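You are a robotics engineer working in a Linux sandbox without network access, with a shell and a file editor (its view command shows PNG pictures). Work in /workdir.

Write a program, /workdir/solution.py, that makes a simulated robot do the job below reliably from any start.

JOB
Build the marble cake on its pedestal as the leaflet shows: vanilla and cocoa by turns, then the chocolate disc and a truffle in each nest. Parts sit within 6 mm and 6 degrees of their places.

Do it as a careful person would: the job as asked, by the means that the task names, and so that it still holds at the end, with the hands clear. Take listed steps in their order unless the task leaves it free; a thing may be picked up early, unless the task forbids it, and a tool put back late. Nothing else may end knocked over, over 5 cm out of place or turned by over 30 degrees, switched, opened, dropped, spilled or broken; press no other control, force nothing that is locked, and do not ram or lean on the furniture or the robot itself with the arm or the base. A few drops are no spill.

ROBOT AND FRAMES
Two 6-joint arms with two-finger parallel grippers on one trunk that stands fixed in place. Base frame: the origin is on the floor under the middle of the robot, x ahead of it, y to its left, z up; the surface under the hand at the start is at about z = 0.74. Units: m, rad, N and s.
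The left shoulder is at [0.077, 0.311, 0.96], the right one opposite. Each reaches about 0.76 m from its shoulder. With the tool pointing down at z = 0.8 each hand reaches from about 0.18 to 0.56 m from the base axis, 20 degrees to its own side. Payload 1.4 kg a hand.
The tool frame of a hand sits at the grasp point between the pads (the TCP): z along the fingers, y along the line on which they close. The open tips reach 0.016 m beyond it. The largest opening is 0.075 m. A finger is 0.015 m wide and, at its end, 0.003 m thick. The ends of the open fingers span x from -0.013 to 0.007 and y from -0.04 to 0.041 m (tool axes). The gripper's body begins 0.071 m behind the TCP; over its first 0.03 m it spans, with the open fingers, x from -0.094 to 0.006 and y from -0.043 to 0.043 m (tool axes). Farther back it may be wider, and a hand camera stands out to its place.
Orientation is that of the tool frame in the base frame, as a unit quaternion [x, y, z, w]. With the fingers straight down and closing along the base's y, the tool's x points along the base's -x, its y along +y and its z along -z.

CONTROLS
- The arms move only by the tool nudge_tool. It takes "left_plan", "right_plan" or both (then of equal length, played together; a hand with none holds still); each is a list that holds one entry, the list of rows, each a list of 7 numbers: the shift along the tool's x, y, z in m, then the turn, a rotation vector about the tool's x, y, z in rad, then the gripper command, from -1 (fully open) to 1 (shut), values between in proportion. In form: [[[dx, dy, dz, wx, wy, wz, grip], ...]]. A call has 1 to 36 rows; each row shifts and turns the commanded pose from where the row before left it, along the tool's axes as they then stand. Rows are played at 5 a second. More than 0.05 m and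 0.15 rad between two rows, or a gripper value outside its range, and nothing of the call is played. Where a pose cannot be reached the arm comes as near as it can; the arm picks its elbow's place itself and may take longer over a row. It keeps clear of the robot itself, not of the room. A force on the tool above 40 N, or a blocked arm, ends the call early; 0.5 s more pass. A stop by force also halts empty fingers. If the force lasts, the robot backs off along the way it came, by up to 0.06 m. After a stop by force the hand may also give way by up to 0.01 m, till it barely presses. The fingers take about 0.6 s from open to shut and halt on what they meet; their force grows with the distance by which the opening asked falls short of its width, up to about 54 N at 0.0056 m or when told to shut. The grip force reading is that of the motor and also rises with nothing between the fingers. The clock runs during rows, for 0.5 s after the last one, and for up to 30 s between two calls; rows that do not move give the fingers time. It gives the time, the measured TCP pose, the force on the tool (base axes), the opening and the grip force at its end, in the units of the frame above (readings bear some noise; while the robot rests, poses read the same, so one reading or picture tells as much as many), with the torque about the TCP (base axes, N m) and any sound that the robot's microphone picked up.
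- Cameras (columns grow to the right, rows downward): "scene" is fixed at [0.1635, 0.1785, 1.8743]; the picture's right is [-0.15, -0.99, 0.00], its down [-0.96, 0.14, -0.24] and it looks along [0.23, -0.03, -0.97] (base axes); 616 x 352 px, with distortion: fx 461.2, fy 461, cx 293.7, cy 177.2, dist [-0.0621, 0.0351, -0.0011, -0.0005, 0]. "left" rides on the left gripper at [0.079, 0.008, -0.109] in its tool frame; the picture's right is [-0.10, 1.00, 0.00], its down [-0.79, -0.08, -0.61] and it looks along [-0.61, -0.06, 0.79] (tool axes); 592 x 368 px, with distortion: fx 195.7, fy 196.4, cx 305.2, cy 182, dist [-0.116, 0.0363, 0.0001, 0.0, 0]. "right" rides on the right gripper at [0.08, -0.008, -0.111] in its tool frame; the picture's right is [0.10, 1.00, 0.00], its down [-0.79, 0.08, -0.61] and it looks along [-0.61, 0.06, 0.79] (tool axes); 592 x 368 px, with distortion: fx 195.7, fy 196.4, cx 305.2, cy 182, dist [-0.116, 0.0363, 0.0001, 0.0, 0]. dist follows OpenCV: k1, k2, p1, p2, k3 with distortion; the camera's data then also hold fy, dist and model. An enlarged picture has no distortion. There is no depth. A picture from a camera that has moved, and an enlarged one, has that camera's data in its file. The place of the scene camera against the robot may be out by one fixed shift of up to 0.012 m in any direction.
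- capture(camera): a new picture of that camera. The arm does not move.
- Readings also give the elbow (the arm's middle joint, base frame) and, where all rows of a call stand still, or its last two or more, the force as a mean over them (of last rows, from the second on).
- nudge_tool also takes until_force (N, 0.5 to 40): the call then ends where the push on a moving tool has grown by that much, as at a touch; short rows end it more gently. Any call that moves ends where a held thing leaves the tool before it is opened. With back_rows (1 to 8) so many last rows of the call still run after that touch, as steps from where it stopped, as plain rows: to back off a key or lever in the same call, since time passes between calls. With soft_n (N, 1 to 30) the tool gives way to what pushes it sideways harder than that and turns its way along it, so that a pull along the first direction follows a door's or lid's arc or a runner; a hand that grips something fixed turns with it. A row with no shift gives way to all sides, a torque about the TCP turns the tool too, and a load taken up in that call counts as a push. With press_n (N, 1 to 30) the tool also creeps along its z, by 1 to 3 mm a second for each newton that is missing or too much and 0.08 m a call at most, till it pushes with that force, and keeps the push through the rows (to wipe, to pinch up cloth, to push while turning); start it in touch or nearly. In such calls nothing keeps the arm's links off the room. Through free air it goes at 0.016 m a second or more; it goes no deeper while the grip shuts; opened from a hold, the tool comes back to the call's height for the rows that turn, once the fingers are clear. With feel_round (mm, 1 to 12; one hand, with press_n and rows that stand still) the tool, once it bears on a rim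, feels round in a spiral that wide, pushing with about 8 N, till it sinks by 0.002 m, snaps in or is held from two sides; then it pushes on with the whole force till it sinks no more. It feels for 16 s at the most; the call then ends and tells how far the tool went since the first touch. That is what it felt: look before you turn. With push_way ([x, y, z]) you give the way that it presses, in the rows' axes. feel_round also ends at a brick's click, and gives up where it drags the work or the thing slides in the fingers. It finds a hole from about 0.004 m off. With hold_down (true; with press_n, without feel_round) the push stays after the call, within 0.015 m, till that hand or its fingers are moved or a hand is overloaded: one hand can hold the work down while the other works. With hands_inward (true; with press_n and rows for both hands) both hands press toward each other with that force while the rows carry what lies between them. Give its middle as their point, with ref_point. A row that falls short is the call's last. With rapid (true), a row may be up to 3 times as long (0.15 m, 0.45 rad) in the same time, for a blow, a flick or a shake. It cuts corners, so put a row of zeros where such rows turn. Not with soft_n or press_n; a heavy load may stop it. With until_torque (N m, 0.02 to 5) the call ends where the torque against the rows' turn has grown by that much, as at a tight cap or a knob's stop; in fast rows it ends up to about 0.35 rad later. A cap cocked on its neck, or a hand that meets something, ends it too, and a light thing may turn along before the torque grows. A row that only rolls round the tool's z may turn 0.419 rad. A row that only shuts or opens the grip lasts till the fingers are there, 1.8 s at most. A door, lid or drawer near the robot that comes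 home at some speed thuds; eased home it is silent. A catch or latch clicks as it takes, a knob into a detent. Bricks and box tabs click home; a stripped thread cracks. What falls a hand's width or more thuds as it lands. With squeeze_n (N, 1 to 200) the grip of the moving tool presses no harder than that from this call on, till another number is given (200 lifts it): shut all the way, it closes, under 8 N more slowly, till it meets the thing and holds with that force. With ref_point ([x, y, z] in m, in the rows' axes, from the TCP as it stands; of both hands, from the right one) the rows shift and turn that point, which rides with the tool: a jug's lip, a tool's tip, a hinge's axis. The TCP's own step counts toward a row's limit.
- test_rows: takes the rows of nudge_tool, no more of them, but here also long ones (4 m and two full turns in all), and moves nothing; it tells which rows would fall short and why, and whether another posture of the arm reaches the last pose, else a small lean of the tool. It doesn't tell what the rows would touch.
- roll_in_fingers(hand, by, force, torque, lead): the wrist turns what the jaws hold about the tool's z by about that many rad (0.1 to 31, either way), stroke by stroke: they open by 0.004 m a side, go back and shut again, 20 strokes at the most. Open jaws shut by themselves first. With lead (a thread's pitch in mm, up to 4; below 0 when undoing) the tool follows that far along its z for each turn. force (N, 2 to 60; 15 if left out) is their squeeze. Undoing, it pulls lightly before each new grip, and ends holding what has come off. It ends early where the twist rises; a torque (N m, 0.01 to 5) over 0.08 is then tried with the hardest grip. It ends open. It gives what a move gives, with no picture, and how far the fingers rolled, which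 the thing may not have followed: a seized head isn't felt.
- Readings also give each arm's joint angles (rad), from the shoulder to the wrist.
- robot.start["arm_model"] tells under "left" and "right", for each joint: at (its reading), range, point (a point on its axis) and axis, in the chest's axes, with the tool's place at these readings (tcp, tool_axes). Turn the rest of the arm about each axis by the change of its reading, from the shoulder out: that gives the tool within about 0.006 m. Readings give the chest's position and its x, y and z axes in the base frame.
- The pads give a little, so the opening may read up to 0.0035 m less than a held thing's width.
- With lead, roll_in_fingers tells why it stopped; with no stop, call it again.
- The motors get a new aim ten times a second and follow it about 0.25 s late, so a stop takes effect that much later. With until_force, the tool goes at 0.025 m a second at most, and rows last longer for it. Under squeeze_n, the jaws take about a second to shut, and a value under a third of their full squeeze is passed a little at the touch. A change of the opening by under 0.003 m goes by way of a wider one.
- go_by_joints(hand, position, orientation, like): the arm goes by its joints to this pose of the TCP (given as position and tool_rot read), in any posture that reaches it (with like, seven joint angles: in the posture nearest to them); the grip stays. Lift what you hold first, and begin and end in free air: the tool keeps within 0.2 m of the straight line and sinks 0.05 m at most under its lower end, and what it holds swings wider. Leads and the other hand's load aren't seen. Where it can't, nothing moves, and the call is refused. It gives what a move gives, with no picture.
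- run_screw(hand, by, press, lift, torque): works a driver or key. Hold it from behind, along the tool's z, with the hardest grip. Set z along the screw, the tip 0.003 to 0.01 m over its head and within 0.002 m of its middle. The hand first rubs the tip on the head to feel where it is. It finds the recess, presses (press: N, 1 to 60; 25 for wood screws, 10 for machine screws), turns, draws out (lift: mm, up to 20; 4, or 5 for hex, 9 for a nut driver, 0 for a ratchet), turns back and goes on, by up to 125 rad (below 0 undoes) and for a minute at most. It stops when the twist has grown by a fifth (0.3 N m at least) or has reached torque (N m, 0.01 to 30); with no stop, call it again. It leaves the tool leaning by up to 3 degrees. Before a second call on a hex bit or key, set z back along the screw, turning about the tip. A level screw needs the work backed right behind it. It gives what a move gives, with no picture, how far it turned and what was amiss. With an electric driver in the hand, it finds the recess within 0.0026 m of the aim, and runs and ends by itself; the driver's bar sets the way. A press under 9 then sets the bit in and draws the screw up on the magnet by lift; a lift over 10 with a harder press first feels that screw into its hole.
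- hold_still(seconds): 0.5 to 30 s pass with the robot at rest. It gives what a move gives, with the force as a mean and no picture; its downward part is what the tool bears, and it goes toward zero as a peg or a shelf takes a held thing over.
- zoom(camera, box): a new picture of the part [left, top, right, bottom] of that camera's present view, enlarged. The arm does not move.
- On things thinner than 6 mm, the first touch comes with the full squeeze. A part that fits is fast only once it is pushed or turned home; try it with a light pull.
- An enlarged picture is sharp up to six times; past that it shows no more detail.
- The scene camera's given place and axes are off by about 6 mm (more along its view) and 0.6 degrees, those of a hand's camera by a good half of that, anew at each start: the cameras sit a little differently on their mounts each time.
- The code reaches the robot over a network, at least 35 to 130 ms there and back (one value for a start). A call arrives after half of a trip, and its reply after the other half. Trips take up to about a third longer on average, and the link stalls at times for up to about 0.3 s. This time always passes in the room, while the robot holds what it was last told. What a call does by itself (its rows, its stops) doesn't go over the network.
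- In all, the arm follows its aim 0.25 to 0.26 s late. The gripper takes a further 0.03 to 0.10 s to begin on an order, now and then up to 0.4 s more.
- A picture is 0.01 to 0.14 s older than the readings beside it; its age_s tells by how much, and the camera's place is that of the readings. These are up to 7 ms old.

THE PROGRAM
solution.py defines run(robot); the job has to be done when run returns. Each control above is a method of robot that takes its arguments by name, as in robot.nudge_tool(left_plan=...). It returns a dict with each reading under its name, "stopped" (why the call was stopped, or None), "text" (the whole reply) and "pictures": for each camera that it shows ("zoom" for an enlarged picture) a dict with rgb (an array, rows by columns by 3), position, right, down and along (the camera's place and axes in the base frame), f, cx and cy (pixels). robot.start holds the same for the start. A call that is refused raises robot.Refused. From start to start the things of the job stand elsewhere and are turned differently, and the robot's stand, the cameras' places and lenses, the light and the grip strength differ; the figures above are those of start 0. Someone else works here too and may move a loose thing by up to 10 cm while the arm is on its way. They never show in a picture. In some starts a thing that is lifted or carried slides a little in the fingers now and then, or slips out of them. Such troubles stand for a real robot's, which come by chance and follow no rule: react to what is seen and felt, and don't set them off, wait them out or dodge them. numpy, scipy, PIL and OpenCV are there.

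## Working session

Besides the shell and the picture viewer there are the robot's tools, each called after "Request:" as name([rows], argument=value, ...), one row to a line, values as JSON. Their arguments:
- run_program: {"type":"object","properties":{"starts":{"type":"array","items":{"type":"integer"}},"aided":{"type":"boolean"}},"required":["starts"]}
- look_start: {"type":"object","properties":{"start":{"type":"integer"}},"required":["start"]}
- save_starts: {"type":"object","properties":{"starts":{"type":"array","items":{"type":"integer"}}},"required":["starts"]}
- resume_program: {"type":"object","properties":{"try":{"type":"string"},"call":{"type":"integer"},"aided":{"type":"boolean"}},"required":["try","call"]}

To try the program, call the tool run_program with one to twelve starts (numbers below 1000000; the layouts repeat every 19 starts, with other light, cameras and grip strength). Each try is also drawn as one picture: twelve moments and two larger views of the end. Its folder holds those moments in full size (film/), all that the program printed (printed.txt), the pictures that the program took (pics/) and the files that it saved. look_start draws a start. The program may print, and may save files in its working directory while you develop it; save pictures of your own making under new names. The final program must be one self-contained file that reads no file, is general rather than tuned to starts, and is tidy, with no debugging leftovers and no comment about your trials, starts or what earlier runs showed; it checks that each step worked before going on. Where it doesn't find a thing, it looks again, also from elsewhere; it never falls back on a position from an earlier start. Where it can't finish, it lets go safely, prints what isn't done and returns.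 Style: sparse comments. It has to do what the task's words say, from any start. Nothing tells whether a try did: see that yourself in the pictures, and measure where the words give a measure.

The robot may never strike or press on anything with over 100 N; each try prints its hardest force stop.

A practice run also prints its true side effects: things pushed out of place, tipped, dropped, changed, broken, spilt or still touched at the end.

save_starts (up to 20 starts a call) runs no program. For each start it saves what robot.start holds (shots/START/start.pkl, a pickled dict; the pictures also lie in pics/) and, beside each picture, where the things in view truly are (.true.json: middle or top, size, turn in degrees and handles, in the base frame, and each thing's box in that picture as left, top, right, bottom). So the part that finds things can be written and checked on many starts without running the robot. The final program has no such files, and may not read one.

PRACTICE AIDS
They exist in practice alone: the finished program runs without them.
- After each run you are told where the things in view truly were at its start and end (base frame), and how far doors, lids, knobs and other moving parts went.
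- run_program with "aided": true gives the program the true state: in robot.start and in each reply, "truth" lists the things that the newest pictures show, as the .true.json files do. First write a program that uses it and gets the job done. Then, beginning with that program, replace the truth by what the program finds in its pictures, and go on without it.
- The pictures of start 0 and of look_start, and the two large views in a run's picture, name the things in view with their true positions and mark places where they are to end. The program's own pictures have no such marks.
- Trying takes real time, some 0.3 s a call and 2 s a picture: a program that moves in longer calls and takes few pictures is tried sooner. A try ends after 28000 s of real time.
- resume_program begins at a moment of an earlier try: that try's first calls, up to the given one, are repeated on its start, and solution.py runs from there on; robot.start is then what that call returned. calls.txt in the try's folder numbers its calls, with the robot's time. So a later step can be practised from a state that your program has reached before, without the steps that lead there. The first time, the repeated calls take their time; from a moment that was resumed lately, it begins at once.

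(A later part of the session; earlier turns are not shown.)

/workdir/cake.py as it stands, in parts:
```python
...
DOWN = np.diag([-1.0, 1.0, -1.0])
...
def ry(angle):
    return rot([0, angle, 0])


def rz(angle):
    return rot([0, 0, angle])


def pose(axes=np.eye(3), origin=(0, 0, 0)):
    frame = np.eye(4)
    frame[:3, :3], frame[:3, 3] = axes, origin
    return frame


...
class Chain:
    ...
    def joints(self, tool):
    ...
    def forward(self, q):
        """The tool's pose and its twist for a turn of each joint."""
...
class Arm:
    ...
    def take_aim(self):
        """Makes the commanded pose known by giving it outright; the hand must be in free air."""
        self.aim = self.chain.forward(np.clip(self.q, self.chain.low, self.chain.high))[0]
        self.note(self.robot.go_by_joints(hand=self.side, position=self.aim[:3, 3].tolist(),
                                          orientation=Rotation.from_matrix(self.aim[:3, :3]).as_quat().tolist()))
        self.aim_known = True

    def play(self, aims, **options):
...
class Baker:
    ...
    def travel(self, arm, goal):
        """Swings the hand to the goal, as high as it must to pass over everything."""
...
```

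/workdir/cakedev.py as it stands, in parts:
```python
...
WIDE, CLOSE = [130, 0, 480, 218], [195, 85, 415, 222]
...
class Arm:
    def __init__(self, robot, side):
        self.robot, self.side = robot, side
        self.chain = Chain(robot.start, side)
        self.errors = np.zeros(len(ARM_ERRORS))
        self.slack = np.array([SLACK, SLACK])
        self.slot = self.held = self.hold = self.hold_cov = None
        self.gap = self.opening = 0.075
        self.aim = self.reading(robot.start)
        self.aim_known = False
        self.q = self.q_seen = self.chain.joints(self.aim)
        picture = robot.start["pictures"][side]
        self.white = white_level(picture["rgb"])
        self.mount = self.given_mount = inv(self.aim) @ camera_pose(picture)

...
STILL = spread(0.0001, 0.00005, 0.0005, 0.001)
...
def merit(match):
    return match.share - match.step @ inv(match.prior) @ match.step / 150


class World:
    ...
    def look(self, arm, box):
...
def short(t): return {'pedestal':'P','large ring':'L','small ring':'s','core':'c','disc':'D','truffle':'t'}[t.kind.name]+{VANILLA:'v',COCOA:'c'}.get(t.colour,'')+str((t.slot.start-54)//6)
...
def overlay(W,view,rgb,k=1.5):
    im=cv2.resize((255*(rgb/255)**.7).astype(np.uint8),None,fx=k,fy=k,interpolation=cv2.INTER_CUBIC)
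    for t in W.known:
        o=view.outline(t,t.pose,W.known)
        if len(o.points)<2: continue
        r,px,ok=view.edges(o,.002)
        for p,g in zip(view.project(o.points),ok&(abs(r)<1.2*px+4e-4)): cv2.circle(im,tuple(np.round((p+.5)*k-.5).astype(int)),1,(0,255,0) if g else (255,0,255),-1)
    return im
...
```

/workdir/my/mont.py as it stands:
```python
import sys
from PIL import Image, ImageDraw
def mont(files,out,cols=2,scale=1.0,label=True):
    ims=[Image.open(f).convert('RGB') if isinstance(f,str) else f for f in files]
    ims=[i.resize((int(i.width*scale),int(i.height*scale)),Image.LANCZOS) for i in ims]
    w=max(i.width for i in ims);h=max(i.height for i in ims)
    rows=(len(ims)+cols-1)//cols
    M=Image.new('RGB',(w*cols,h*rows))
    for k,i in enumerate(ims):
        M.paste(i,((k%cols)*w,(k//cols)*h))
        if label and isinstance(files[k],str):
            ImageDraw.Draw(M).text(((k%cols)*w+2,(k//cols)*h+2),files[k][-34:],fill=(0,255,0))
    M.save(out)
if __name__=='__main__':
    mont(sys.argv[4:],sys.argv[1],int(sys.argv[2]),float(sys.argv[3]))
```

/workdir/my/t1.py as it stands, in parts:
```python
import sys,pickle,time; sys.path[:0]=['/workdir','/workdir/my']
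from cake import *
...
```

Request:
run_program(starts=[0,5], aided=true)

```text
start 0: the program ran to its end; ended at 365 s after 274 calls; force stops 0; side effects: none; picture: runs/006_start0/film.png
truly, at the start (base frame, m): cake pedestal middle [0.411, 0.264, 0.76], turned -86.0 degrees; large vanilla ring middle [0.326, 0.619, 0.758], turned -88.0 degrees; small cocoa ring middle [0.309, 0.075, 0.758], turned -90.0 degrees; vanilla core middle [0.426, -0.028, 0.758], turned -90.0 degrees; large cocoa ring middle [0.332, 0.463, 0.758], turned -88.0 degrees; small vanilla ring middle [0.325, -0.112, 0.758], turned -21.0 degrees; cocoa core middle [0.505, -0.257, 0.754], turned 73.0 degrees; large vanilla ring middle [0.482, 0.624, 0.758], turned -88.0 degrees; small cocoa ring middle [0.429, 0.075, 0.758], turned -90.0 degrees; vanilla core middle [0.391, -0.219, 0.754], turned -15.0 degrees; marbled chocolate disc middle [0.488, 0.468, 0.761], turned -88.0 degrees; pink truffle middle [0.515, 0.08, 0.755], turned -76.0 degrees; pink truffle middle [0.522, 0.042, 0.755], turned -90.0 degrees; pink truffle middle [0.522, -0.013, 0.755], turned -90.0 degrees; pink truffle middle [0.497, -0.067, 0.755], turned 140.0 degrees; pink truffle middle [0.503, -0.148, 0.755], turned 176.0 degrees
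truly, at the end (base frame, m): cake pedestal middle [0.411, 0.264, 0.76], turned -86.0 degrees; large vanilla ring middle [0.41, 0.263, 0.794], turned -148.0 degrees; small cocoa ring middle [0.41, 0.262, 0.794], turned -43.0 degrees; vanilla core middle [0.41, 0.261, 0.794], turned -55.0 degrees; large cocoa ring middle [0.413, 0.266, 0.822], turned -118.0 degrees; small vanilla ring middle [0.413, 0.265, 0.822], turned 26.0 degrees; cocoa core middle [0.413, 0.264, 0.822], turned 161.0 degrees; large vanilla ring middle [0.482, 0.624, 0.758], turned -88.0 degrees; small cocoa ring middle [0.429, 0.075, 0.758], turned -90.0 degrees; vanilla core middle [0.391, -0.219, 0.754], turned -15.0 degrees; marbled chocolate disc middle [0.488, 0.468, 0.761], turned -88.0 degrees; pink truffle middle [0.515, 0.08, 0.755], turned -76.0 degrees; pink truffle middle [0.522, 0.042, 0.755], turned -90.0 degrees; pink truffle middle [0.522, -0.013, 0.755], turned -90.0 degrees; pink truffle middle [0.497, -0.067, 0.755], turned 140.0 degrees; pink truffle middle [0.503, -0.148, 0.755], turned 176.0 degrees
/workdir/cakedev.py", line 1076, in run
    Baker(robot).build()
    ~~~~~~~~~~~~~~~~~~^^
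  File "/workdir/cakedev.py", line 1071, in build
    self.add(index)
    ~~~~~~~~^^^^^^^
  File "/workdir/cakedev.py", line 1053, in add
    raise Setback("it was not found")
cakedev.Setback: it was not found

start 5: the program ran to its end; ended at 752 s after 601 calls; force stops 0; side effects: none; picture: runs/006_start5/film.png
truly, at the start (base frame, m): cake pedestal middle [0.311, 0.151, 0.76], turned 168.0 degrees; large vanilla ring middle [0.264, 0.516, 0.758], turned -88.0 degrees; small cocoa ring middle [0.259, -0.025, 0.758], turned -90.0 degrees; vanilla core middle [0.41, -0.125, 0.758], turned 139.0 degrees; large cocoa ring middle [0.27, 0.36, 0.758], turned -88.0 degrees; small vanilla ring middle [0.259, -0.145, 0.758], turned -90.0 degrees; cocoa core middle [0.424, -0.333, 0.754], turned -47.0 degrees; large vanilla ring middle [0.419, 0.522, 0.758], turned -88.0 degrees; small cocoa ring middle [0.379, -0.025, 0.758], turned -90.0 degrees; vanilla core middle [0.339, -0.336, 0.754], turned -173.0 degrees; marbled chocolate disc middle [0.426, 0.366, 0.761], turned -88.0 degrees; pink truffle middle [0.472, -0.003, 0.755], turned -90.0 degrees; pink truffle middle [0.492, -0.046, 0.755], turned 89.0 degrees; pink truffle middle [0.472, -0.113, 0.755], turned -90.0 degrees; pink truffle middle [0.472, -0.168, 0.755], turned -90.0 degrees; pink truffle middle [0.447, -0.23, 0.755], turned -150.0 degrees
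truly, at the end (base frame, m): cake pedestal middle [0.311, 0.151, 0.76], turned 168.0 degrees; large vanilla ring middle [0.313, 0.154, 0.794], turned -178.0 degrees; small cocoa ring middle [0.312, 0.154, 0.794], turned -59.0 degrees; vanilla core middle [0.313, 0.155, 0.794], turned 166.0 degrees; large cocoa ring middle [0.312, 0.152, 0.822], turned -179.0 degrees; small vanilla ring middle [0.311, 0.151, 0.822], turned -58.0 degrees; cocoa core middle [0.31, 0.15, 0.822], turned 59.0 degrees; large vanilla ring middle [0.31, 0.151, 0.85], turned -149.0 degrees; small cocoa ring middle [0.31, 0.151, 0.85], turned -76.0 degrees; vanilla core middle [0.309, 0.151, 0.85], turned -129.0 degrees; marbled chocolate disc middle [0.311, 0.151, 0.881], turned -160.0 degrees; pink truffle middle [0.324, 0.196, 0.881], turned -89.0 degrees; pink truffle middle [0.274, 0.177, 0.881], turned 119.0 degrees; pink truffle middle [0.358, 0.152, 0.881], turned -76.0 degrees; pink truffle middle [0.276, 0.122, 0.881], turned -60.0 degrees; pink truffle middle [0.327, 0.109, 0.881], turned -180.0 degrees
```

View /workdir/runs/006_start5/film.png

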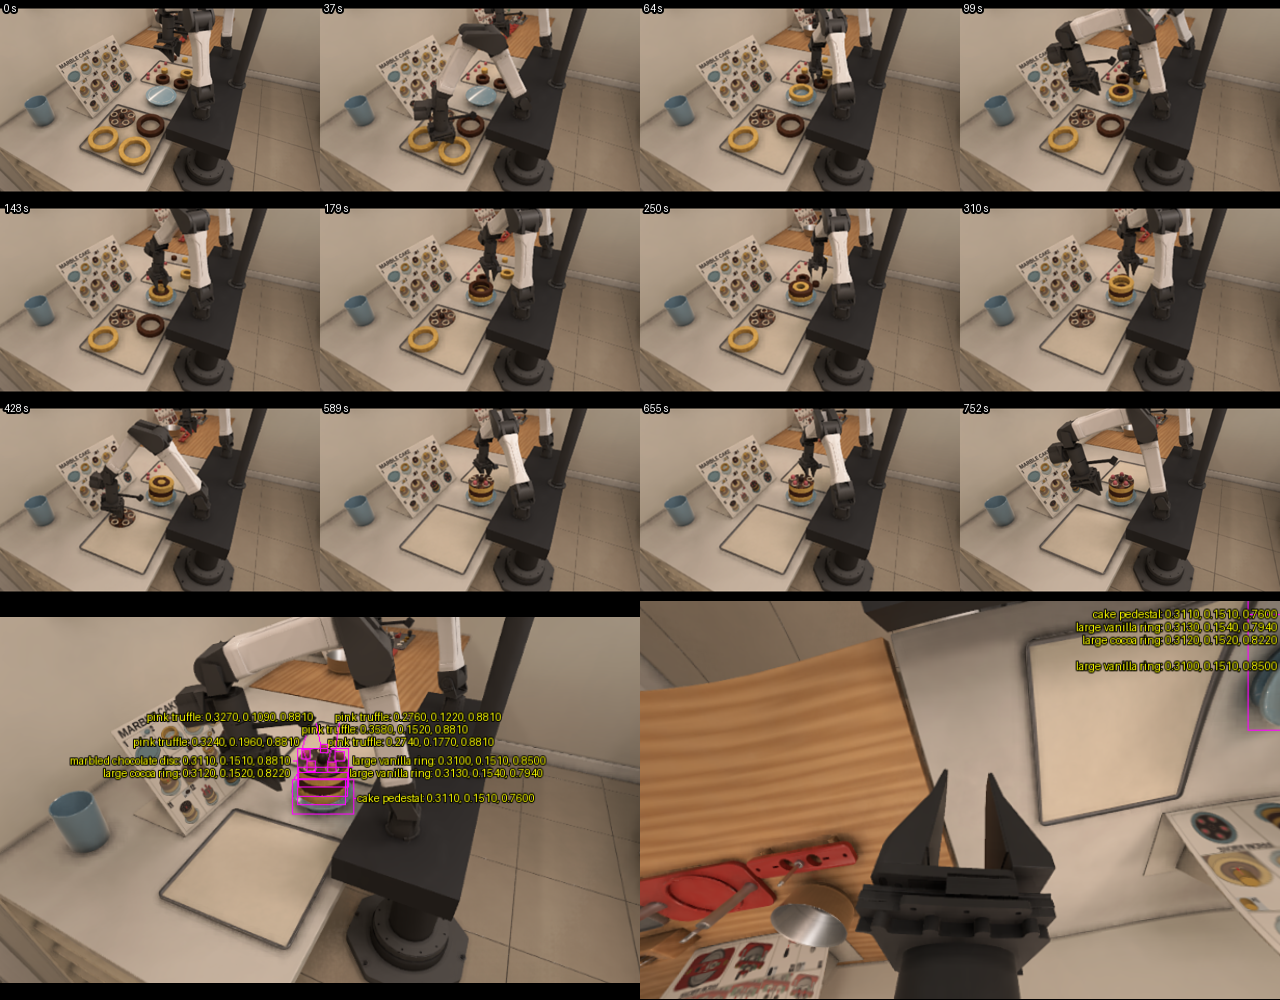

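```bash
cd /workdir; head -75 runs/006_start5/log.txt | tr -s ' ' | cut -c1-260
```

```text
 1.9 #2 gap 0.075 0.0751 0.0
 3.4 #4 gap 0.045 0.0449 0.1
 4.8 #6 gap 0.012 0.0119 0.1
 4.8 #7 mount right [ 1.1 0.3 -3.7 -0.6 0.2 2.2] white [153.2 156. 146.1]
 6.8 #9 gap 0.075 0.075 0.1
 8.3 #11 gap 0.045 0.0448 0.0
 9.8 #13 gap 0.012 0.0121 0.1
 9.8 #14 mount left [-1.1 2.2 -1.5 -0.5 -0.1 -1.2] white [214.6 179. 151.6]
 12.0 #15 travel r [ 298.8 -373.8 960. ] err [-2.2 -1.6 -0.8 4. 3.2 -7.5] q [-0.31, 0.27, 1.42, -1.48, -0.0, 0.0] open 0.0119
 14.6 #16 travel l [242.9 129.7 960. ] err [-1.9 1.9 -1.8 7.1 7.4 1.8] q [-0.75, 0.27, 1.42, -1.48, -0.0, -0.0] open 0.0121
 14.6 #17 look l W 0.5s [ -6. 5.2 2.8 26.1 45.2 -19.7] P0:.96/.95/169 D1:1.00/1.00/144 Lc3:1.00/1.00/148 sc5:1.00/1.00/87 cv8:.60/.59/25 +P0[303. 145.1 739.5] +D1[423. 358.7 743.4] +Lc3[266.8 355.9 742.9] +sc5[246.7 -30.2 743.1]
 17.5 #18 travel l [307.2 262.7 960. ] err [-2.4 5. -1.1 9.7 -2.2 7. ] q [-0.14, 0.24, 1.44, -1.54, 0.02, 0.02] open 0.0121
 17.5 #19 look l W 0.5s [ -1.4 -3.6 1.1 -15. 1.2 16.5] P0:.94/.92/216 D1:.93/.92/280 Lc3:1.00/1.00/216 sc5:1.00/1.00/105 Lv2:.97/.97/122 Lv4:.91/.91/159 sv6:.19/.19/64 sc7:1.00/1.00/135 cv8:1.00/1.00/76 t11:1.00/1.00/28 +Lv2[253.2 512.5 743. ] +Lv4[409.4 518.2
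 20.7 #20 travel l [273.1 430.8 960. ] err [-1.6 2.7 -1.8 -3.9 9.6 -3.1] q [0.57, 0.27, 1.41, -1.53, 0.04, -0.01] open 0.0121
 20.7 #21 look l W 0.3s [-0.1 0.4 0. -2.2 -0.3 -1.4] P0:.90/.90/98 D1:.88/.88/279 Lv2:.89/.89/197 Lc3:1.00/1.00/216 cv10:.43/.43/67 t11:.67/.66/24
 24.0 #22 travel r [ 259. -148.6 960. ] err [ 1. 1. 0.5 0.1 2.2 -3. ] q [0.65, 0.28, 1.4, -1.48, -0.0, -0.0] open 0.0119
 24.0 #23 look r W 0.4s [ -8. -6.3 2.9 -26.1 25.7 -2.6] P0:.79/.79/34 sc5:1.00/1.00/142 sc7:1.00/1.00/23 cv8:1.00/1.00/47 sv6:.89/.89/163 cc9:1.00/1.00/82 cv10:.99/.99/82 t11:1.00/1.00/76 t12:1.00/1.00/80 t13:.97/.97/36 +sv6[ 248.8 -149.5 742.4] +cc9[ 413.3 -3
 26.8 #24 travel r [ 310. -299.9 960. ] err [-1. -4.3 -1.2 -2.6 1.8 -1.1] q [-0.01, 0.28, 1.41, -1.52, 0.0, 0.01] open 0.0119
 26.8 #25 look r W 0.2s [ 1.2 0.1 0.9 11.7 -8.7 -4.6] sc5:1.00/.99/107 sv6:.98/.97/145 sc7:.99/.98/134 cv8:.96/.96/82 cc9:1.00/1.00/37 cv10:.82/.82/82 t11:1.00/1.00/20 t12:1.00/1.00/80 t13:1.00/1.00/80 t14:1.00/1.00/84 t15:.93/.92/80 +t14[461.3 -8.1 743. ] +t1
 26.8 #25 grasp l Lv2 0.04 0.1 0.1s
 26.8 #25 PICK left Lv2 [255.3 514.4 743. ] 1
 26.8 #25 grasp l Lv2 0.04 0.1 0.1s
 30.0 #26 travel l [291.7 473. 809.4] err [ -0.3 -3.1 -1.5 -10.2 1.5 -4.3] q [0.67, 0.34, 1.9, -2.39, 0.05, 0.17] open 0.0348
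 30.0 #27 look l W 0.1s [-2.6 -2.2 -1.1 -3.2 1.9 1.2] D1:.93/.91/197 Lv2:.98/.97/172 Lc3:1.00/1.00/93 Lv4:1.00/1.00/55
 30.0 #27 grasp l Lv2 0.03 0.1 0.1s
 31.9 #28 adj [ -2.6 -4.6 14.3 -12.7 4.2 -2. ] -> [ 0.1 0.3 -0.1 -3.6 3.2 3.4] want [ 3. 49. 0. -54. 8. 0.] miss [ 1.2 -1.2 1.9 -3.2 -1. 0.5] lead [ 7. 13. 14. -15. 15. 15.] [ 6. 16. 7. -12. 18. 11.]
 31.9 #29 look l W 0.1s [ 0.3 0.2 -0.1 -0.6 0.5 0.2] D1:.92/.92/154 Lv2:.99/.99/170 Lc3:1.00/1.00/80 Lv4:1.00/1.00/40
 34.0 #30 adj [ 0.1 0.8 20.9 -3. 4.7 3.5] -> [-1.8 -1.4 0.1 -4.3 4.1 1.9] want [ -1. 54. 30. -90. 0. 0.] miss [ 0.8 -2.5 3.5 4.9 -1.5 -1.1] lead [ 6. 17. 7. -13. 16. 11.] [ -6. 19. 9. -17. 15. 12.]
 35.0 #31 adj [-1.8 -1.4 2.1 -4.3 4.1 1.9] -> [ 0.6 0.7 0. 1.5 -4.3 4.7] want [ 0. 7. 0. -15. 0. 0.] miss [ 1. 0.5 -1.3 -1.8 -0.5 1.7] lead [ -6. 19. 9. -17. 15. 12.] [ -5. 19. 8. -15. 14. 10.]
 37.3 #32 gap 0 0.0213 15.0
 38.9 #33 glide [-0.9 -1.7 -1.7 -8.1 7.2 -2.7] open 0.0213
 38.9 #34 look l W 0.0s [-0.1 0.9 -0.2 0.5 0.7 0.3] hold [ 0.4 -0.4 0. -1.6 -3.4 -6.2] H:.98/.98/138 D1:.95/.92/147 Lc3:1.00/.98/79 Lv4:1.00/1.00/30
 38.9 #34 PLACE left [301.3 147.8 778.6]
 43.6 #35 travel l [261.1 111. 825.1] err [-3.7 -0.9 -3.2 -3.1 14.4 -5. ] q [-0.77, 0.26, 1.93, -2.35, 0.0, 0.03] open 0.0213
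 43.6 #36 look l W 0.1s [ 0.2 0.1 -0.3 2. -0.3 -1. ] hold [-0. -0.1 -0. -0.4 -0.3 0.1] H:1.00/1.00/146 P0:.98/.97/84 sc5:.99/.99/94 sv6:1.00/1.00/17
 45.3 #37 adj [-3. -1.1 11. 2.2 11.6 -7.6] -> [-0.6 -1. 0.6 3.3 16. -2.1] want [ 10. 40. 0. -33. 0. 0.] miss [-2.9 -4.8 3. -1.5 -2.2 -1.5] lead [ -1. 11. 11. -11. -6. -13.] [ 9. 18. 4. -10. -3. -9.]
 46.3 #38 adj [-0.6 -1. 0.6 3.3 16. -2.1] -> [-0.9 1.1 -0.9 9.6 20.8 0.6] want [4. 0. 0. 0. 0. 0.] miss [-0.5 6.3 0.2 1.4 1.2 -1.3] lead [ 9. 18. 4. -10. -3. -9.] [ 9. 8. 4. -9. -4. -8.]
 47.2 #39 adj [-0.9 1.1 -0.9 9.6 20.8 0.6] -> [-1.1 -1.5 -0.6 7.5 9.9 12.1] want [-8. 0. 0. -8. 15. 17.] miss [-1.1 -1.2 0.6 -1.2 -7.2 3.4] lead [ 9. 8. 4. -9. -4. -8.] [-3. 9. 3. -9. 23. 12.]
 47.2 #40 look l W 0.1s [ 0.3 0.1 -0.1 0.1 0.5 -0.1] hold [-0. -0. 0. -0.1 -0.9 0. ] H:1.00/1.00/145 P0:.98/.97/86 sc5:.98/.98/90 sv6:.92/.92/12
 48.3 #41 adj [-0.3 -1.4 -0.9 8.6 9.8 12.8] -> [-0.3 0.6 -0.4 18.6 1.2 26.8] want [ 0. 0. 0. 0. 9. 12.] miss [-2.4 -0.7 2.1 -0.3 5.2 3. ] lead [ -3. 7. 6. -10. 22. 12.] [-1. 8. 4. -7. 18. 10.]
 48.3 #42 look l W 0.0s [ 0.1 0. -0. 0.2 0.3 -0.1] hold [ 0. 0. 0. -0.2 0. 0.1] H:.99/.99/145 P0:.98/.98/90 sc5:.98/.98/92
 49.4 #43 adj [ 0.6 0.7 3.6 19. 1.4 26.8] -> [ 0.6 0.4 1.8 18.5 -2.5 9.6] want [ 0. 0. 16. -22. -10. -20.] miss [-3.7 -0.1 -6.2 9.1 10.8 6. ] lead [-2. 7. 6. -8. 18. 12.] [ 0. 7. 15. -18. -17. -20.]
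 50.4 #44 adj [ 0.6 0.4 1.8 18.5 -2.5 9.6] -> [ 0.9 -0.1 0.1 -7.5 13.5 10.9] want [ 17. 0. 0. 0. -31. -12.] miss [ 1.9 -3.3 5.2 -8.4 -0.3 -2.2] lead [ 0. 7. 15. -18. -17. -20.] [ 7. 10. 6. -6. -17. -18.]
 50.4 #45 look l W 0.1s [-0.3 -0.3 0.1 0.1 0.1 -0.2] hold [-0. 0. -0. -0.5 -0.4 0.1] H:.99/.99/145 P0:.97/.96/87 sc5:.96/.96/85 sv6:1.00/1.00/12
 51.9 #46 gap 0.0275 0.0275 0.1
 53.6 #47 glide [-0.9 1.6 1.5 3.3 2.3 0.6] open 0.0275
 53.6 #48 look l W 0.1s [-1. 0.1 -0.2 0.2 2.1 -0.7] P0:.89/.87/107 Lv2:.98/.98/174 sc5:1.00/.99/119 sv6:.84/.84/49 sc7:.92/.92/36
 53.6 #48 PLACED Lv2 (array([ 1.5, -0.4, 0. ]), 1)
 53.6 #48 grasp l sc5 2.08 0.1 0.4s
 53.6 #48 PICK left sc5 [248.3 -27.8 743.6] 2
 53.6 #48 grasp l sc5 2.08 0.1 0.4s
 56.7 #49 travel l [274.8 -7.7 810.1] err [-5.1 3.4 -0. 12.3 3.3 -0.7] q [-0.98, 0.6, 1.46, -2.22, 0.01, -0.06] open 0.0345
 56.7 #50 look l W 0.1s [ 1.3 1.4 0.2 1.1 -1.3 0.2] P0:.87/.86/47 Lv2:1.00/.99/37 sc5:1.00/1.00/125 sv6:.94/.93/31 sc7:1.00/1.00/87 t14:1.00/1.00/84 t15:.98/.98/50
 56.7 #50 grasp l sc5 2.09 0.1 0.3s
 58.9 #51 adj [-3.2 4.6 17.1 14.5 1.3 -2.6] -> [ 0.7 -1.6 -1.5 6.9 -4.3 -5.6] want [ 0. 45. 0. -53. 0. 0.] miss [-1.7 6.6 -5. -3.5 0.3 -1.2] lead [ 1. 27. -30. 6. 10. -20.] [ 2. 22. -17. -14. 8. -15.]
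 58.9 #52 look l W 0.1s [ 0. -0.3 0.2 -0.1 0.3 0.2] P0:.95/.95/37 Lv2:1.00/1.00/19 sc5:.98/.97/121 sv6:1.00/1.00/23 sc7:.96/.96/83 t14:1.00/1.00/88 t15:1.00/1.00/33
 60.6 #53 adj [ 1.7 -2. 11.5 6.8 -5.2 -4.8] -> [-0.4 -1.3 1.7 14. 5.8 8.7] want [ 0. 31. 0. -13. 0. 10.] miss [-0.4 -6.6 2.9 -2.3 -3.8 4.5] lead [ 1. 20. -15. -14. 8. -14.] [ 1. 29. -18. -12. 11. 9.]
 61.6 #54 adj [-0.4 -1.3 3.7 14. 5.8 8.7] -> [ 0.8 -0.1 -1. 20.3 9. 0.8] want [ 2. 10. 0. -5. 0. -8.] miss [ 1.4 4.8 -3.9 1. -0.1 -2.8] lead [ 1. 29. -18. -12. 11. 9.] [ 4. 24. -14. -13. 9. -19.]
 63.8 #55 gap 0 0.0212 14.0
 65.3 #56 glide [ 2.8 -2.8 -1. -0.4 -2.8 0.1] open 0.0212
 65.3 #57 look l W 0.1s [-0.5 -0.7 -0.3 -0.2 1. -1.4] hold [-0.5 0.7 0.1 -1.2 -2.3 -7.5] H:1.00/.99/101 P0:.62/.61/32 Lv2:1.00/.98/18 sv6:.86/.85/21 sc7:.98/.95/101 t14:1.00/.98/84 t15:1.00/.99/38
 65.3 #57 PLACE left [302.5 147.6 778.8]
 68.4 #58 travel l [316.5 176.8 860.5] err [-3.4 -1.8 -2.4 10.5 7. -7.7] q [-0.48, 0.24, 1.8, -2.16, 0.02, -0.05] open 0.0212
 68.4 #59 look l W 0.1s [ 0.6 1.2 0.1 1.3 -0.6 4.1] hold [-0. 0. 0. 2.6 -0.7 -0. ] H:.99/.99/91 P0:.90/.89/109 D1:1.00/.98/125 Lv2:.98/.98/121 Lc3:1.00/1.00/24 sv6:1.00/1.00/29 sc7:.83/.83/64
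 70.2 #60 adj [-2.3 -0.2 12.3 9.5 7.4 -3. ] -> [-0. 0.1 -1.1 5.6 2.4 3.4] want [ 4. 19. 30. -60. 0. 0.] miss [ 1.3 6.3 -2.8 1.2 -1.1 1.1] lead [ 5. 15. 17. -17. 7. 7.] [ 4. 12. 16. -16. 6. 5.]
 70.2 #61 look l W 0.1s [-0.2 -0.8 0.3 -0.7 0.2 -1.8] hold [ 0. 0. -0. 0.9 0. 0.2] H:.99/.99/95 P0:.93/.91/108 D1:1.00/.99/108 Lv2:.95/.94/120 Lc3:1.00/1.00/20 sv6:1.00/1.00/23 sc7:.90/.90/58
 71.2 #62 adj [ 0.1 -0.7 3.3 4.1 2.5 -0.3] -> [ 0.2 -0.9 1.3 4. 2.4 0.7] want [ 2. 12. 0. -5. 0. 0.] miss [-2.2 -7.5 3.2 -2.8 0.1 1.2] lead [ 4. 10. 17. -15. 6. 6.] [ 6. 19. 9. -14. 5. 5.]
 72.2 #63 adj [ 0.2 -0.9 1.3 4. 2.4 0.7] -> [-0.5 -0.4 -1.7 7.5 7.4 0.9] want [2. 5. 0. 0. 0. 0.] miss [-2.9 4.5 2.6 -5.7 1. 0.6] lead [ 6. 19. 9. -14. 5. 5.] [ 9. 15. 7. -5. 4. 4.]
 73.2 #64 adj [-0.5 -0.4 -1.7 7.5 7.4 0.9] -> [ -0.2 0.4 -0.5 7.7 6.2 -13.5] want [ 0. -5. 0. 0. 0. -14.] miss [ 1.1 3.2 -2.5 3.8 -0.4 -1.2] lead [ 9. 15. 7. -5. 4. 4.] [ 6. -31. 9. -9. 5. -15.]
 74.6 #65 adj [ -0.2 0.4 6. 7.7 6.2 -13.5] -> [-0.9 0.1 -0.5 1.3 -2. -0. ] want [ 1. 0. 26. -39. 0. 15.] miss [-0.6 1.1 1.4 -0.1 -1.1 -1.7] lead [ 6. -31. 9. -9. 5. -15.] [ 10. -24. 15. -14. 6. 10.]
 75.9 #66 adj [-0.9 0.1 9.5 1.3 -2. -0. ] -> [ -0.9 0.7 -0.8 -8.2 -22.4 5.1] want [ 2. 0. 43. -67. 0. 7.] miss [-0.7 0.1 4.1 -3.1 1.1 -3.2] lead [ 10. -24. 15. -14. 6. 10.] [ 10. -23. 11. -11. 4. 13.]
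 75.9 #67 look l W 0.1s [ 0.5 -0.6 -0.2 -0.3 0.5 -0.4] hold [-0. -0. -0. -0. 0.6 -0.1] H:1.00/1.00/74 P0:.86/.85/106 D1:1.00/1.00/78 Lv2:.98/.96/122 Lc3:1.00/1.00/17 sv6:1.00/1.00/14 sc7:.94/.94/34
 77.4 #68 gap 0.027 0.0273 0.0
 79.2 #69 glide [-0. 0.3 2.4 -4.7 -6.3 2.5] open 0.0273
 79.2 #70 look l W 0.1s [-1. -1.2 -0.1 -0.1 1.2 -1.3] P0:.87/.86/107 D1:1.00/1.00/122 Lv2:.97/.88/129 Lc3:1.00/1.00/23 sc5:.90/.89/106 sv6:1.00/1.00/31 sc7:.92/.92/78
```

```bash
cd /workdir; grep -E "LOST|SETBACK|TEXT|PLACED" runs/006_start0/log.txt runs/006_start5/log.txt -h | tr -s ' ' | cut -c1-300; grep look runs/006_start0/log.txt | head -5 | tr -s ' ' | cut -c1-500;  grep -h "gap 0 " runs/006_start5/log.txt | awk '{printf "%s/%s ", $5,$6}'
cat > my/show.py <<'E'
import sys,pickle; sys.path[:0]=['/workdir','/workdir/my']
import cakedev as C
from cakedev import *
from mont import *
class Fake:
    def zoom(s,camera,box): return {'pictures':{'zoom':s.pic}}
def load(run,n):
    w,side,wide,pic,truth=pickle.load(open(f'/workdir/runs/{run}/look/{int(n):03d}.pkl','rb')); W=pickle.loads(w)
    arm=W.arms[side=='right']; arm.robot=Fake(); arm.robot.pic=pic
    return W,arm,WIDE if wide else CLOSE,pic,truth
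def replay(run,n,k=1.5,verbose=True):
    W,arm,box,pic,truth=load(run,n); W.map_ground=lambda v:None; f=W.measure; notes=[]
    def m(arm,view,t,ex):
        r=f(arm,view,t,ex)
        if r.count: notes.append(f'{short(t)}{"" if ex is STILL else "*"}:{r.share:.2f}/{merit(r):.2f}/{r.count}')
        return r
    W.measure=m; view=W.look(arm,box)
    if verbose: print(run,n,*notes)
    im=overlay(W,view,pic['rgb'],k); cv2.putText(im,f'{run} {n}',(5,15),0,.5,(255,255,0))
    return Image.fromarray(im)
if __name__=='__main__':
    out=[]; run=None; items=[]
    for a in sys.argv[1:]:
        if '_' in a: run=a
        else: items.append((run,a))
    mont([replay(r,n,1.5 if len(items)<=4 else 1) for r,n in items],'/workdir/my/a.png',min(len(items),2 if len(items)<=4 else 3))
E
python my/show.py 006_start0 17 19 21 23
```

```text
 72.6 #57 PLACED Lv2 (array([-0.3, -0.4, 0.3]), 2)
 123.2 #96 PLACED sc7 (array([ 0.7, -0.2, 0.4]), 2)
 172.8 #131 PLACED cv8 (array([ 0.1, -0.5, -0.1]), 2)
 213.2 #163 PLACED Lc3 (array([ 3.1, -0.4, 0.1]), 1)
 265.1 #201 PLACED sv6 (array([-0.7, 0.4, 0.3]), 2)
 308.1 #234 PLACED cc9 (array([-1.4, -1.9, -0.3]), 1)
 350.0 #264 PLACED cc9 (array([ 1.4, -1.2, -0. ]), 3)
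 53.6 #48 PLACED Lv2 (array([ 1.5, -0.4, 0. ]), 1)
 79.2 #70 PLACED sc5 (array([0.2, 1.3, 0.7]), 7)
 109.1 #94 PLACED cv8 (array([-0.2, -1.3, -0. ]), 1)
 147.3 #124 PLACED cv8 (array([-1.6, 0.4, -0.2]), 4)
 178.7 #151 PLACED Lc3 (array([1.4, 0.7, 0. ]), 2)
 209.5 #177 PLACED sv6 (array([0.3, 0.3, 0.5]), 3)
 240.8 #202 PLACED cc9 (array([ 0.1, -1. , -0.2]), 1)
 278.8 #231 PLACED cc9 (array([ 0.2, -1. , 0.1]), 7)
 310.1 #255 PLACED Lv4 (array([-0.4, -0.5, 0.2]), 2)
 345.5 #284 PLACED sc7 (array([ 0.9, -0.1, 0.4]), 2)
 374.6 #308 PLACED cv10 (array([ 0.6, -1.1, -0. ]), 0)
 413.6 #338 PLACED cv10 (array([-1.8, 0.1, 0. ]), 1)
 441.6 #360 PLACED D1 (array([0.1, 0.3, 0.1]), 2)
 471.9 #385 PLACED t14 (array([1. , 1. , 0.5]), 2)
 505.5 #412 PLACED t15 (array([2. , 1. , 0.1]), 0)
 542.7 #439 PLACED t15 (array([ 0.3, -0.9, 0.5]), 3)
 579.3 #470 PLACED t13 (array([ 1.1, -0.4, -0.1]), 1)
 612.8 #495 PLACED t13 (array([ 0.8, -0.6, 0.2]), 1)
 643.2 #519 PLACED t12 (array([-0.1, -0.9, 0. ]), 0)
 679.9 #547 PLACED t12 (array([ 0.9, -1.9, 0.5]), 3)
 711.0 #572 PLACED t11 (array([ 1. , 1.2, -0. ]), 1)
 748.1 #600 PLACED t11 (array([0.9, 0.8, 0.3]), 3)
 17.3 #17 look l W 0.7s [-4.1 5.5 3.4 38.4 1.6 4.8] P0:.97/.96/205 D1:.05/.05/298 D1:.04/.04/298 D1:.03/.03/298 D1:.03/.03/298 D1:.03/.03/298 D1:.06/.06/298 sc5:.97/.97/69 sc7:1.00/1.00/54 cc9:.26/.26/38 cc9:.29/.29/34 +P0[398.5 269.7 739.3] +sc5[421.8 80.5 743.1] +sc7[301.4 76.9 743.4]
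 20.5 #19 look l W 0.5s [ -0.9 2.7 -1.8 2.7 -2.4 -18. ] P0:.99/.98/140 sc5:1.00/1.00/117 sc7:1.00/1.00/141 D1:.97/.97/280 Lc3:1.00/1.00/196 sv6:.94/.94/83 cv8:1.00/1.00/57 cv10:.36/.36/33 +D1[475.6 474.3 743.2] +Lc3[319.7 467.4 743.5] +sv6[ 318.6 -107.9 743.4] +cv8[418.3 -22.7 743.2]
 23.6 #21 look l W 0.3s [ 0.1 0.7 -0.6 -3. -0.6 -0.2] P0:.97/.97/216 D1:.92/.92/53 Lc3:1.00/1.00/152 Lv2:.91/.91/175 +Lv2[313.5 623.7 743.3]
 27.0 #23 look r W 0.3s [ -2.4 -3.5 2.5 -35.2 -14.4 -11.5] sv6:.84/.84/87 sc7:1.00/1.00/67 cc9:1.00/.99/84 cv10:1.00/1.00/82 t11:.88/.87/64 +cc9[ 502.1 -253.3 742.1] +cv10[ 387. -216.7 743.1] +t11[ 500.8 -143.7 743.1]
 29.9 #25 look r W 0.1s [ 0. 3. 1. 4. 6.8 -6.7] sv6:.91/.90/140 cv8:.99/.99/84 cc9:1.00/1.00/12 cv10:.98/.98/60 t11:.95/.95/22 t12:1.00/1.00/27
0.0213/15.0 0.0212/14.0 0.0422/14.6 0.0421/14.0 0.0214/14.7 0.0209/13.7 0.0421/13.5 0.0421/13.8 0.0213/12.8 0.0208/14.2 0.042/13.2 0.0421/14.5 0.0262/14.3 0.0195/15.0 0.0191/13.3 0.0202/15.0 0.0202/12.2 0.0195/14.3 0.02/14.3 0.0195/15.1 0.0201/14.3 0.0203/14.8 006_start0 17 P0:0.98/0.97/205 D1:0.05/0.05/298 D1:0.10/0.09/121 sc5:0.97/0.97/68 sc7:1.00/1.00/54 cc9:0.29/0.28/35 cc9:0.28/0.28/36
006_start0 19 P0:0.99/0.98/140 sc5:1.00/1.00/117 sc7:1.00/1.00/141 D1:0.97/0.97/280 Lc3:1.00/1.00/196 sv6:0.94/0.94/83 cv8:1.00/1.00/57 cv10:0.36/0.36/33
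006_start0 21 P0:0.97/0.97/216 D1:0.92/0.92/53 Lc3:1.00/1.00/152 Lv2:0.91/0.91/175
006_start0 23 sv6:0.84/0.84/87 sc7:1.00/1.00/67 cc9:1.00/0.99/84 cv10:1.00/1.00/82 t11:0.88/0.87/64
```

View /workdir/my/a.png

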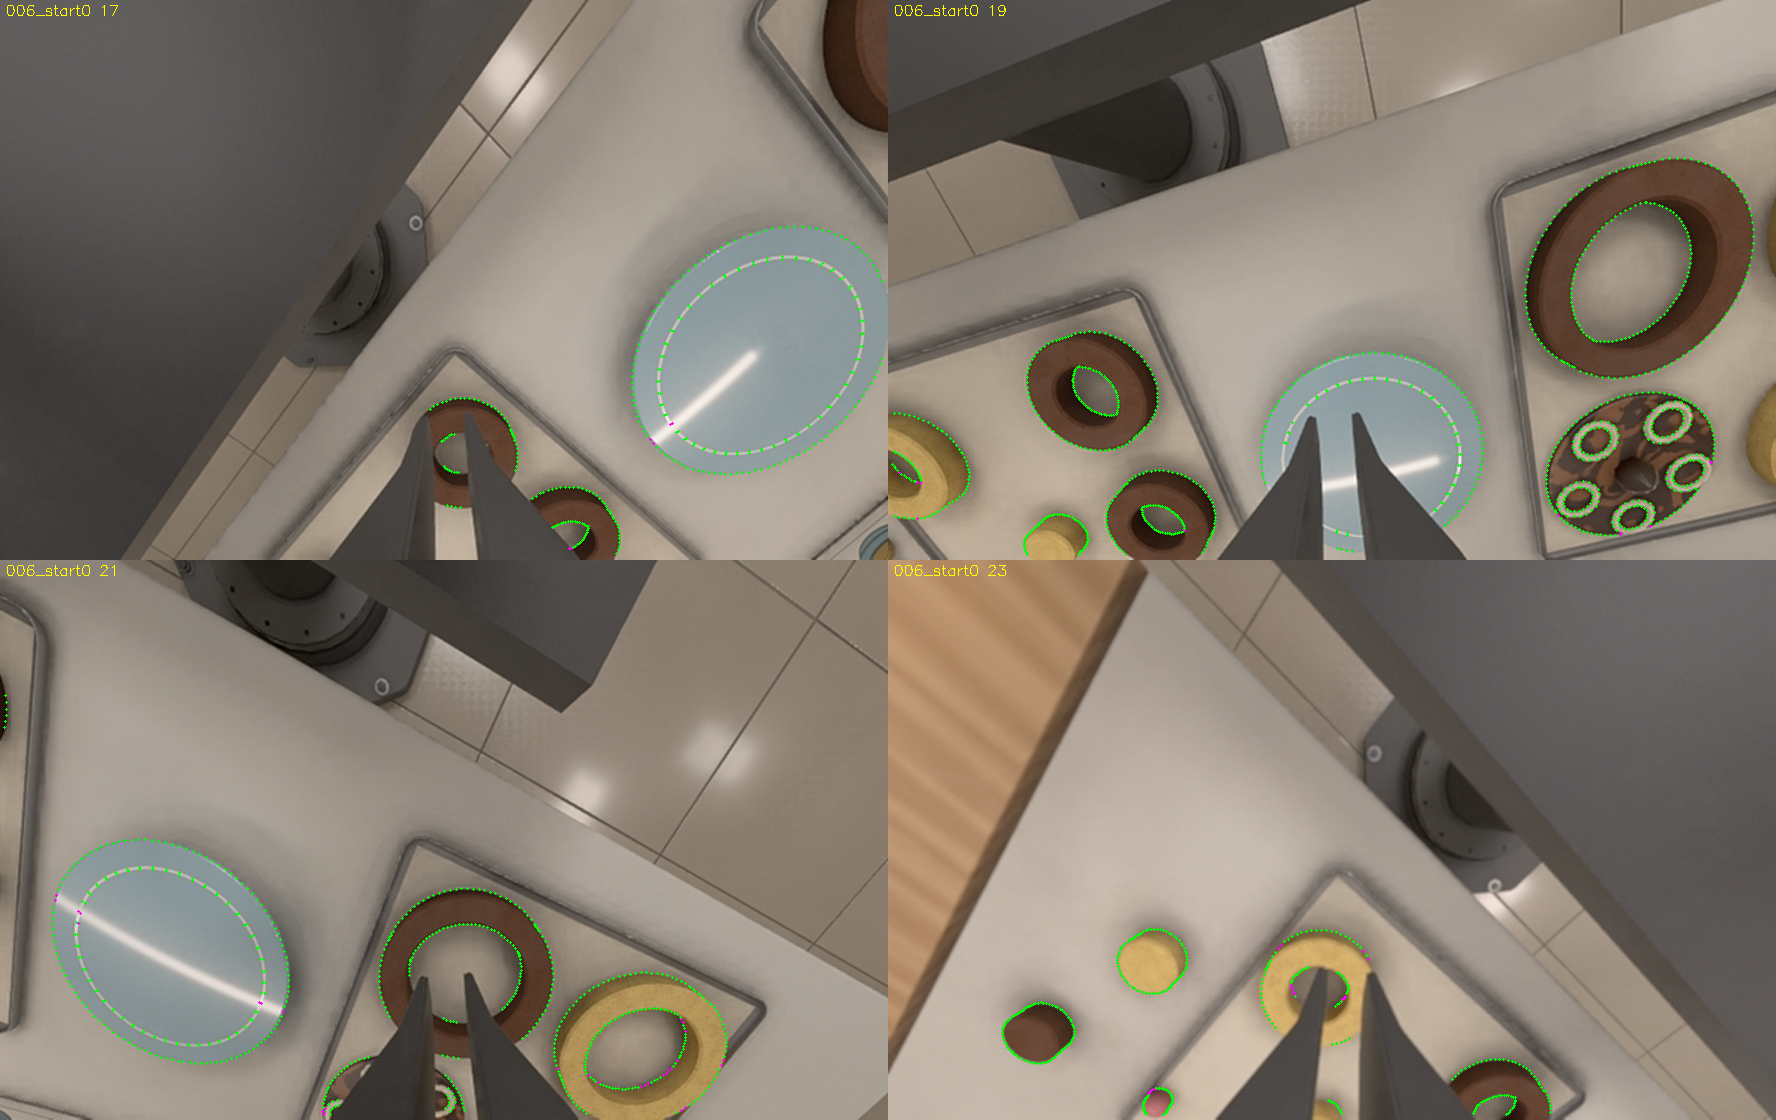

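```bash
cd /workdir; cat > solution.py <<'E'
import sys,pickle; sys.path.insert(0,'/workdir')
from cake import *
np.set_printoptions(precision=1,suppress=True,linewidth=220)
def run(robot):
    f=open('log.txt','w'); B=Baker(robot); a=B.left; a.take_aim(); K=a.chain
    B.travel(a,pose(rz(-.3)@ry(-.1)@DOWN,[.36,.2,.90])); c=K.joints(a.aim); q0=a.q
    def go(tag,path,js):
        a.play([K.forward(p)[0] for p in path]); f.write(f' {tag}'+'/'.join('%.1f'%v for v in 1e3*(a.q-q0)[js])); f.flush()
    c=a.q.copy(); go('c',[c],[1,2,3])
    for d in([1,0,0,0,0,0],[0,1,0,0,0,0],[0,0,1,0,0,0],[0,0,0,1,0,0],[0,0,0,0,1,0],[0,1,0,-1,0,0]):
        d=np.array(d,float); js=list(np.nonzero(d)[0]) if abs(d).sum()==1 else [1,2,3]
        for s in(1,-1):
            q0=a.q.copy(); c=np.where(d,q0,c); f.write(f'\n{s*d}')
            go('big:',[c+s*d*x for x in(.02,.035,.05,.06)],js); c=c+s*d*.06
            for i in range(3): go('h',[c],js)
            go('back5:',[c-s*d*.005]*2,js); go('fw5:',[c]*2,js); f.write(' steps2:')
            for i in range(8): c=c+s*d*.002; go('',[c]*2,js)
            f.write(' steps5:')
            for i in range(4): c=c+s*d*.005; go('',[c]*2,js)
        c=a.q.copy(); go('c',[c],js)
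E
```

```text
(no output)
```

Request:
run_program(starts=[5], aided=true)

```text
start 5: the program ran to its end; ended at 216 s after 225 calls; force stops 0; side effects: none; picture: runs/007_start5/film.png
truly, at the start (base frame, m): cake pedestal middle [0.311, 0.151, 0.76], turned 168.0 degrees; large vanilla ring middle [0.264, 0.516, 0.758], turned -88.0 degrees; small cocoa ring middle [0.259, -0.025, 0.758], turned -90.0 degrees; vanilla core middle [0.41, -0.125, 0.758], turned 139.0 degrees; large cocoa ring middle [0.27, 0.36, 0.758], turned -88.0 degrees; small vanilla ring middle [0.259, -0.145, 0.758], turned -90.0 degrees; cocoa core middle [0.424, -0.333, 0.754], turned -47.0 degrees; large vanilla ring middle [0.419, 0.522, 0.758], turned -88.0 degrees; small cocoa ring middle [0.379, -0.025, 0.758], turned -90.0 degrees; vanilla core middle [0.339, -0.336, 0.754], turned -173.0 degrees; marbled chocolate disc middle [0.426, 0.366, 0.761], turned -88.0 degrees; pink truffle middle [0.472, -0.003, 0.755], turned -90.0 degrees; pink truffle middle [0.492, -0.046, 0.755], turned 89.0 degrees; pink truffle middle [0.472, -0.113, 0.755], turned -90.0 degrees; pink truffle middle [0.472, -0.168, 0.755], turned -90.0 degrees; pink truffle middle [0.447, -0.23, 0.755], turned -150.0 degrees
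truly, at the end (base frame, m): cake pedestal middle [0.311, 0.151, 0.76], turned 168.0 degrees; large vanilla ring middle [0.264, 0.516, 0.758], turned -88.0 degrees; small cocoa ring middle [0.259, -0.025, 0.758], turned -90.0 degrees; vanilla core middle [0.41, -0.125, 0.758], turned 139.0 degrees; large cocoa ring middle [0.27, 0.36, 0.758], turned -88.0 degrees; small vanilla ring middle [0.259, -0.145, 0.758], turned -90.0 degrees; cocoa core middle [0.424, -0.333, 0.754], turned -47.0 degrees; large vanilla ring middle [0.419, 0.522, 0.758], turned -88.0 degrees; small cocoa ring middle [0.379, -0.025, 0.758], turned -90.0 degrees; vanilla core middle [0.339, -0.336, 0.754], turned -173.0 degrees; marbled chocolate disc middle [0.426, 0.366, 0.761], turned -88.0 degrees; pink truffle middle [0.472, -0.003, 0.755], turned -90.0 degrees; pink truffle middle [0.492, -0.046, 0.755], turned 89.0 degrees; pink truffle middle [0.472, -0.168, 0.755], turned -90.0 degrees; pink truffle middle [0.447, -0.23, 0.755], turned -150.0 degrees; small ring tray middle [0.354, -0.113, 0.745], turned -90.0 degrees
```

```bash
cd /workdir; cat runs/007_start5/log.txt
```

```text
 c2.7/-0.2/-2.1
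[1. 0. 0. 0. 0. 0.] big:52.5 h52.6 h52.6 h52.8 back5:51.0 fw5:52.6 steps2: 52.9 54.0 57.7 57.9 60.7 63.6 63.6 64.2 steps5: 69.9 75.9 81.6 87.3
[-1. -0. -0. -0. -0. -0.] big:-54.9 h-55.2 h-54.7 h-54.7 back5:-54.1 fw5:-55.4 steps2: -55.0 -57.5 -62.3 -62.3 -65.2 -67.1 -70.6 -72.0 steps5: -75.9 -82.5 -88.2 -92.0 c-90.8
[0. 1. 0. 0. 0. 0.] big:45.1 h45.1 h45.1 h45.2 back5:46.6 fw5:45.1 steps2: 48.0 48.1 54.9 55.7 54.2 54.1 63.1 63.3 steps5: 64.6 71.4 79.8 78.7
[-0. -1. -0. -0. -0. -0.] big:-36.2 h-36.2 h-35.9 h-36.0 back5:-37.2 fw5:-37.7 steps2: -37.3 -37.4 -38.2 -37.8 -37.6 -46.6 -46.9 -48.7 steps5: -47.5 -65.2 -65.4 -65.6 c-63.2
[0. 0. 1. 0. 0. 0.] big:47.4 h48.1 h48.1 h48.7 back5:48.1 fw5:49.9 steps2: 48.9 50.2 50.7 51.8 55.5 59.7 61.1 64.2 steps5: 72.1 74.0 78.3 82.7
[-0. -0. -1. -0. -0. -0.] big:-49.1 h-49.9 h-49.9 h-48.3 back5:-49.1 fw5:-50.3 steps2: -49.1 -52.9 -58.6 -59.9 -58.2 -62.7 -63.5 -65.1 steps5: -70.1 -76.4 -80.5 -85.6 c-83.6
[0. 0. 0. 1. 0. 0.] big:50.3 h52.5 h52.5 h52.5 back5:52.4 fw5:58.4 steps2: 56.9 56.9 56.9 64.8 65.2 65.7 66.2 68.3 steps5: 69.1 75.2 81.6 85.8
[-0. -0. -0. -1. -0. -0.] big:-39.9 h-43.8 h-43.8 h-46.0 back5:-45.6 fw5:-45.9 steps2: -48.2 -48.1 -48.1 -59.9 -58.0 -58.0 -60.1 -59.9 steps5: -69.9 -72.4 -73.0 -83.2 c-83.1
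[0. 0. 0. 0. 1. 0.] big:40.5 h44.5 h44.5 h44.5 back5:44.4 fw5:44.4 steps2: 44.3 44.3 52.7 52.6 52.6 52.6 52.5 62.9 steps5: 62.8 73.1 73.1 81.4
[-0. -0. -0. -0. -1. -0.] big:-42.6 h-44.6 h-44.6 h-44.6 back5:-42.9 fw5:-44.5 steps2: -44.5 -47.2 -47.2 -54.8 -59.1 -59.1 -59.1 -57.0 steps5: -67.0 -68.9 -77.3 -77.2 c-75.2
[ 0.  1.  0. -1.  0.  0.] big:40.5/4.8/-43.3 h41.9/2.8/-42.7 h41.9/2.8/-42.7 h41.9/2.8/-42.7 back5:41.8/2.1/-41.9 fw5:41.3/3.5/-48.8 steps2: 41.9/3.2/-49.0 41.9/3.2/-49.0 42.2/3.1/-49.2 51.6/1.9/-53.5 52.8/2.8/-55.5 56.8/2.4/-57.3 58.4/0.3/-56.6 58.7/1.3/-60.0 steps5: 59.7/3.1/-64.8 68.8/1.5/-70.3 73.5/2.1/-75.6 77.9/1.9/-79.8
[-0. -1. -0.  1. -0. -0.] big:-37.0/-2.5/51.7 h-37.6/-1.9/53.6 h-37.6/-1.9/53.6 h-37.4/-2.6/54.1 back5:-36.4/-3.5/54.1 fw5:-37.3/-2.8/54.2 steps2: -38.5/-1.9/54.5 -38.5/-1.9/54.5 -39.1/-2.5/61.7 -38.8/-2.9/66.0 -42.3/-2.7/69.3 -44.2/-2.4/68.7 -45.8/-3.8/69.7 -51.5/-5.2/72.9 steps5: -57.6/-4.2/73.9 -58.6/-4.5/79.2 -63.7/-5.5/85.3 -71.2/-4.4/89.7 c-70.2/-3.7/88.0
```

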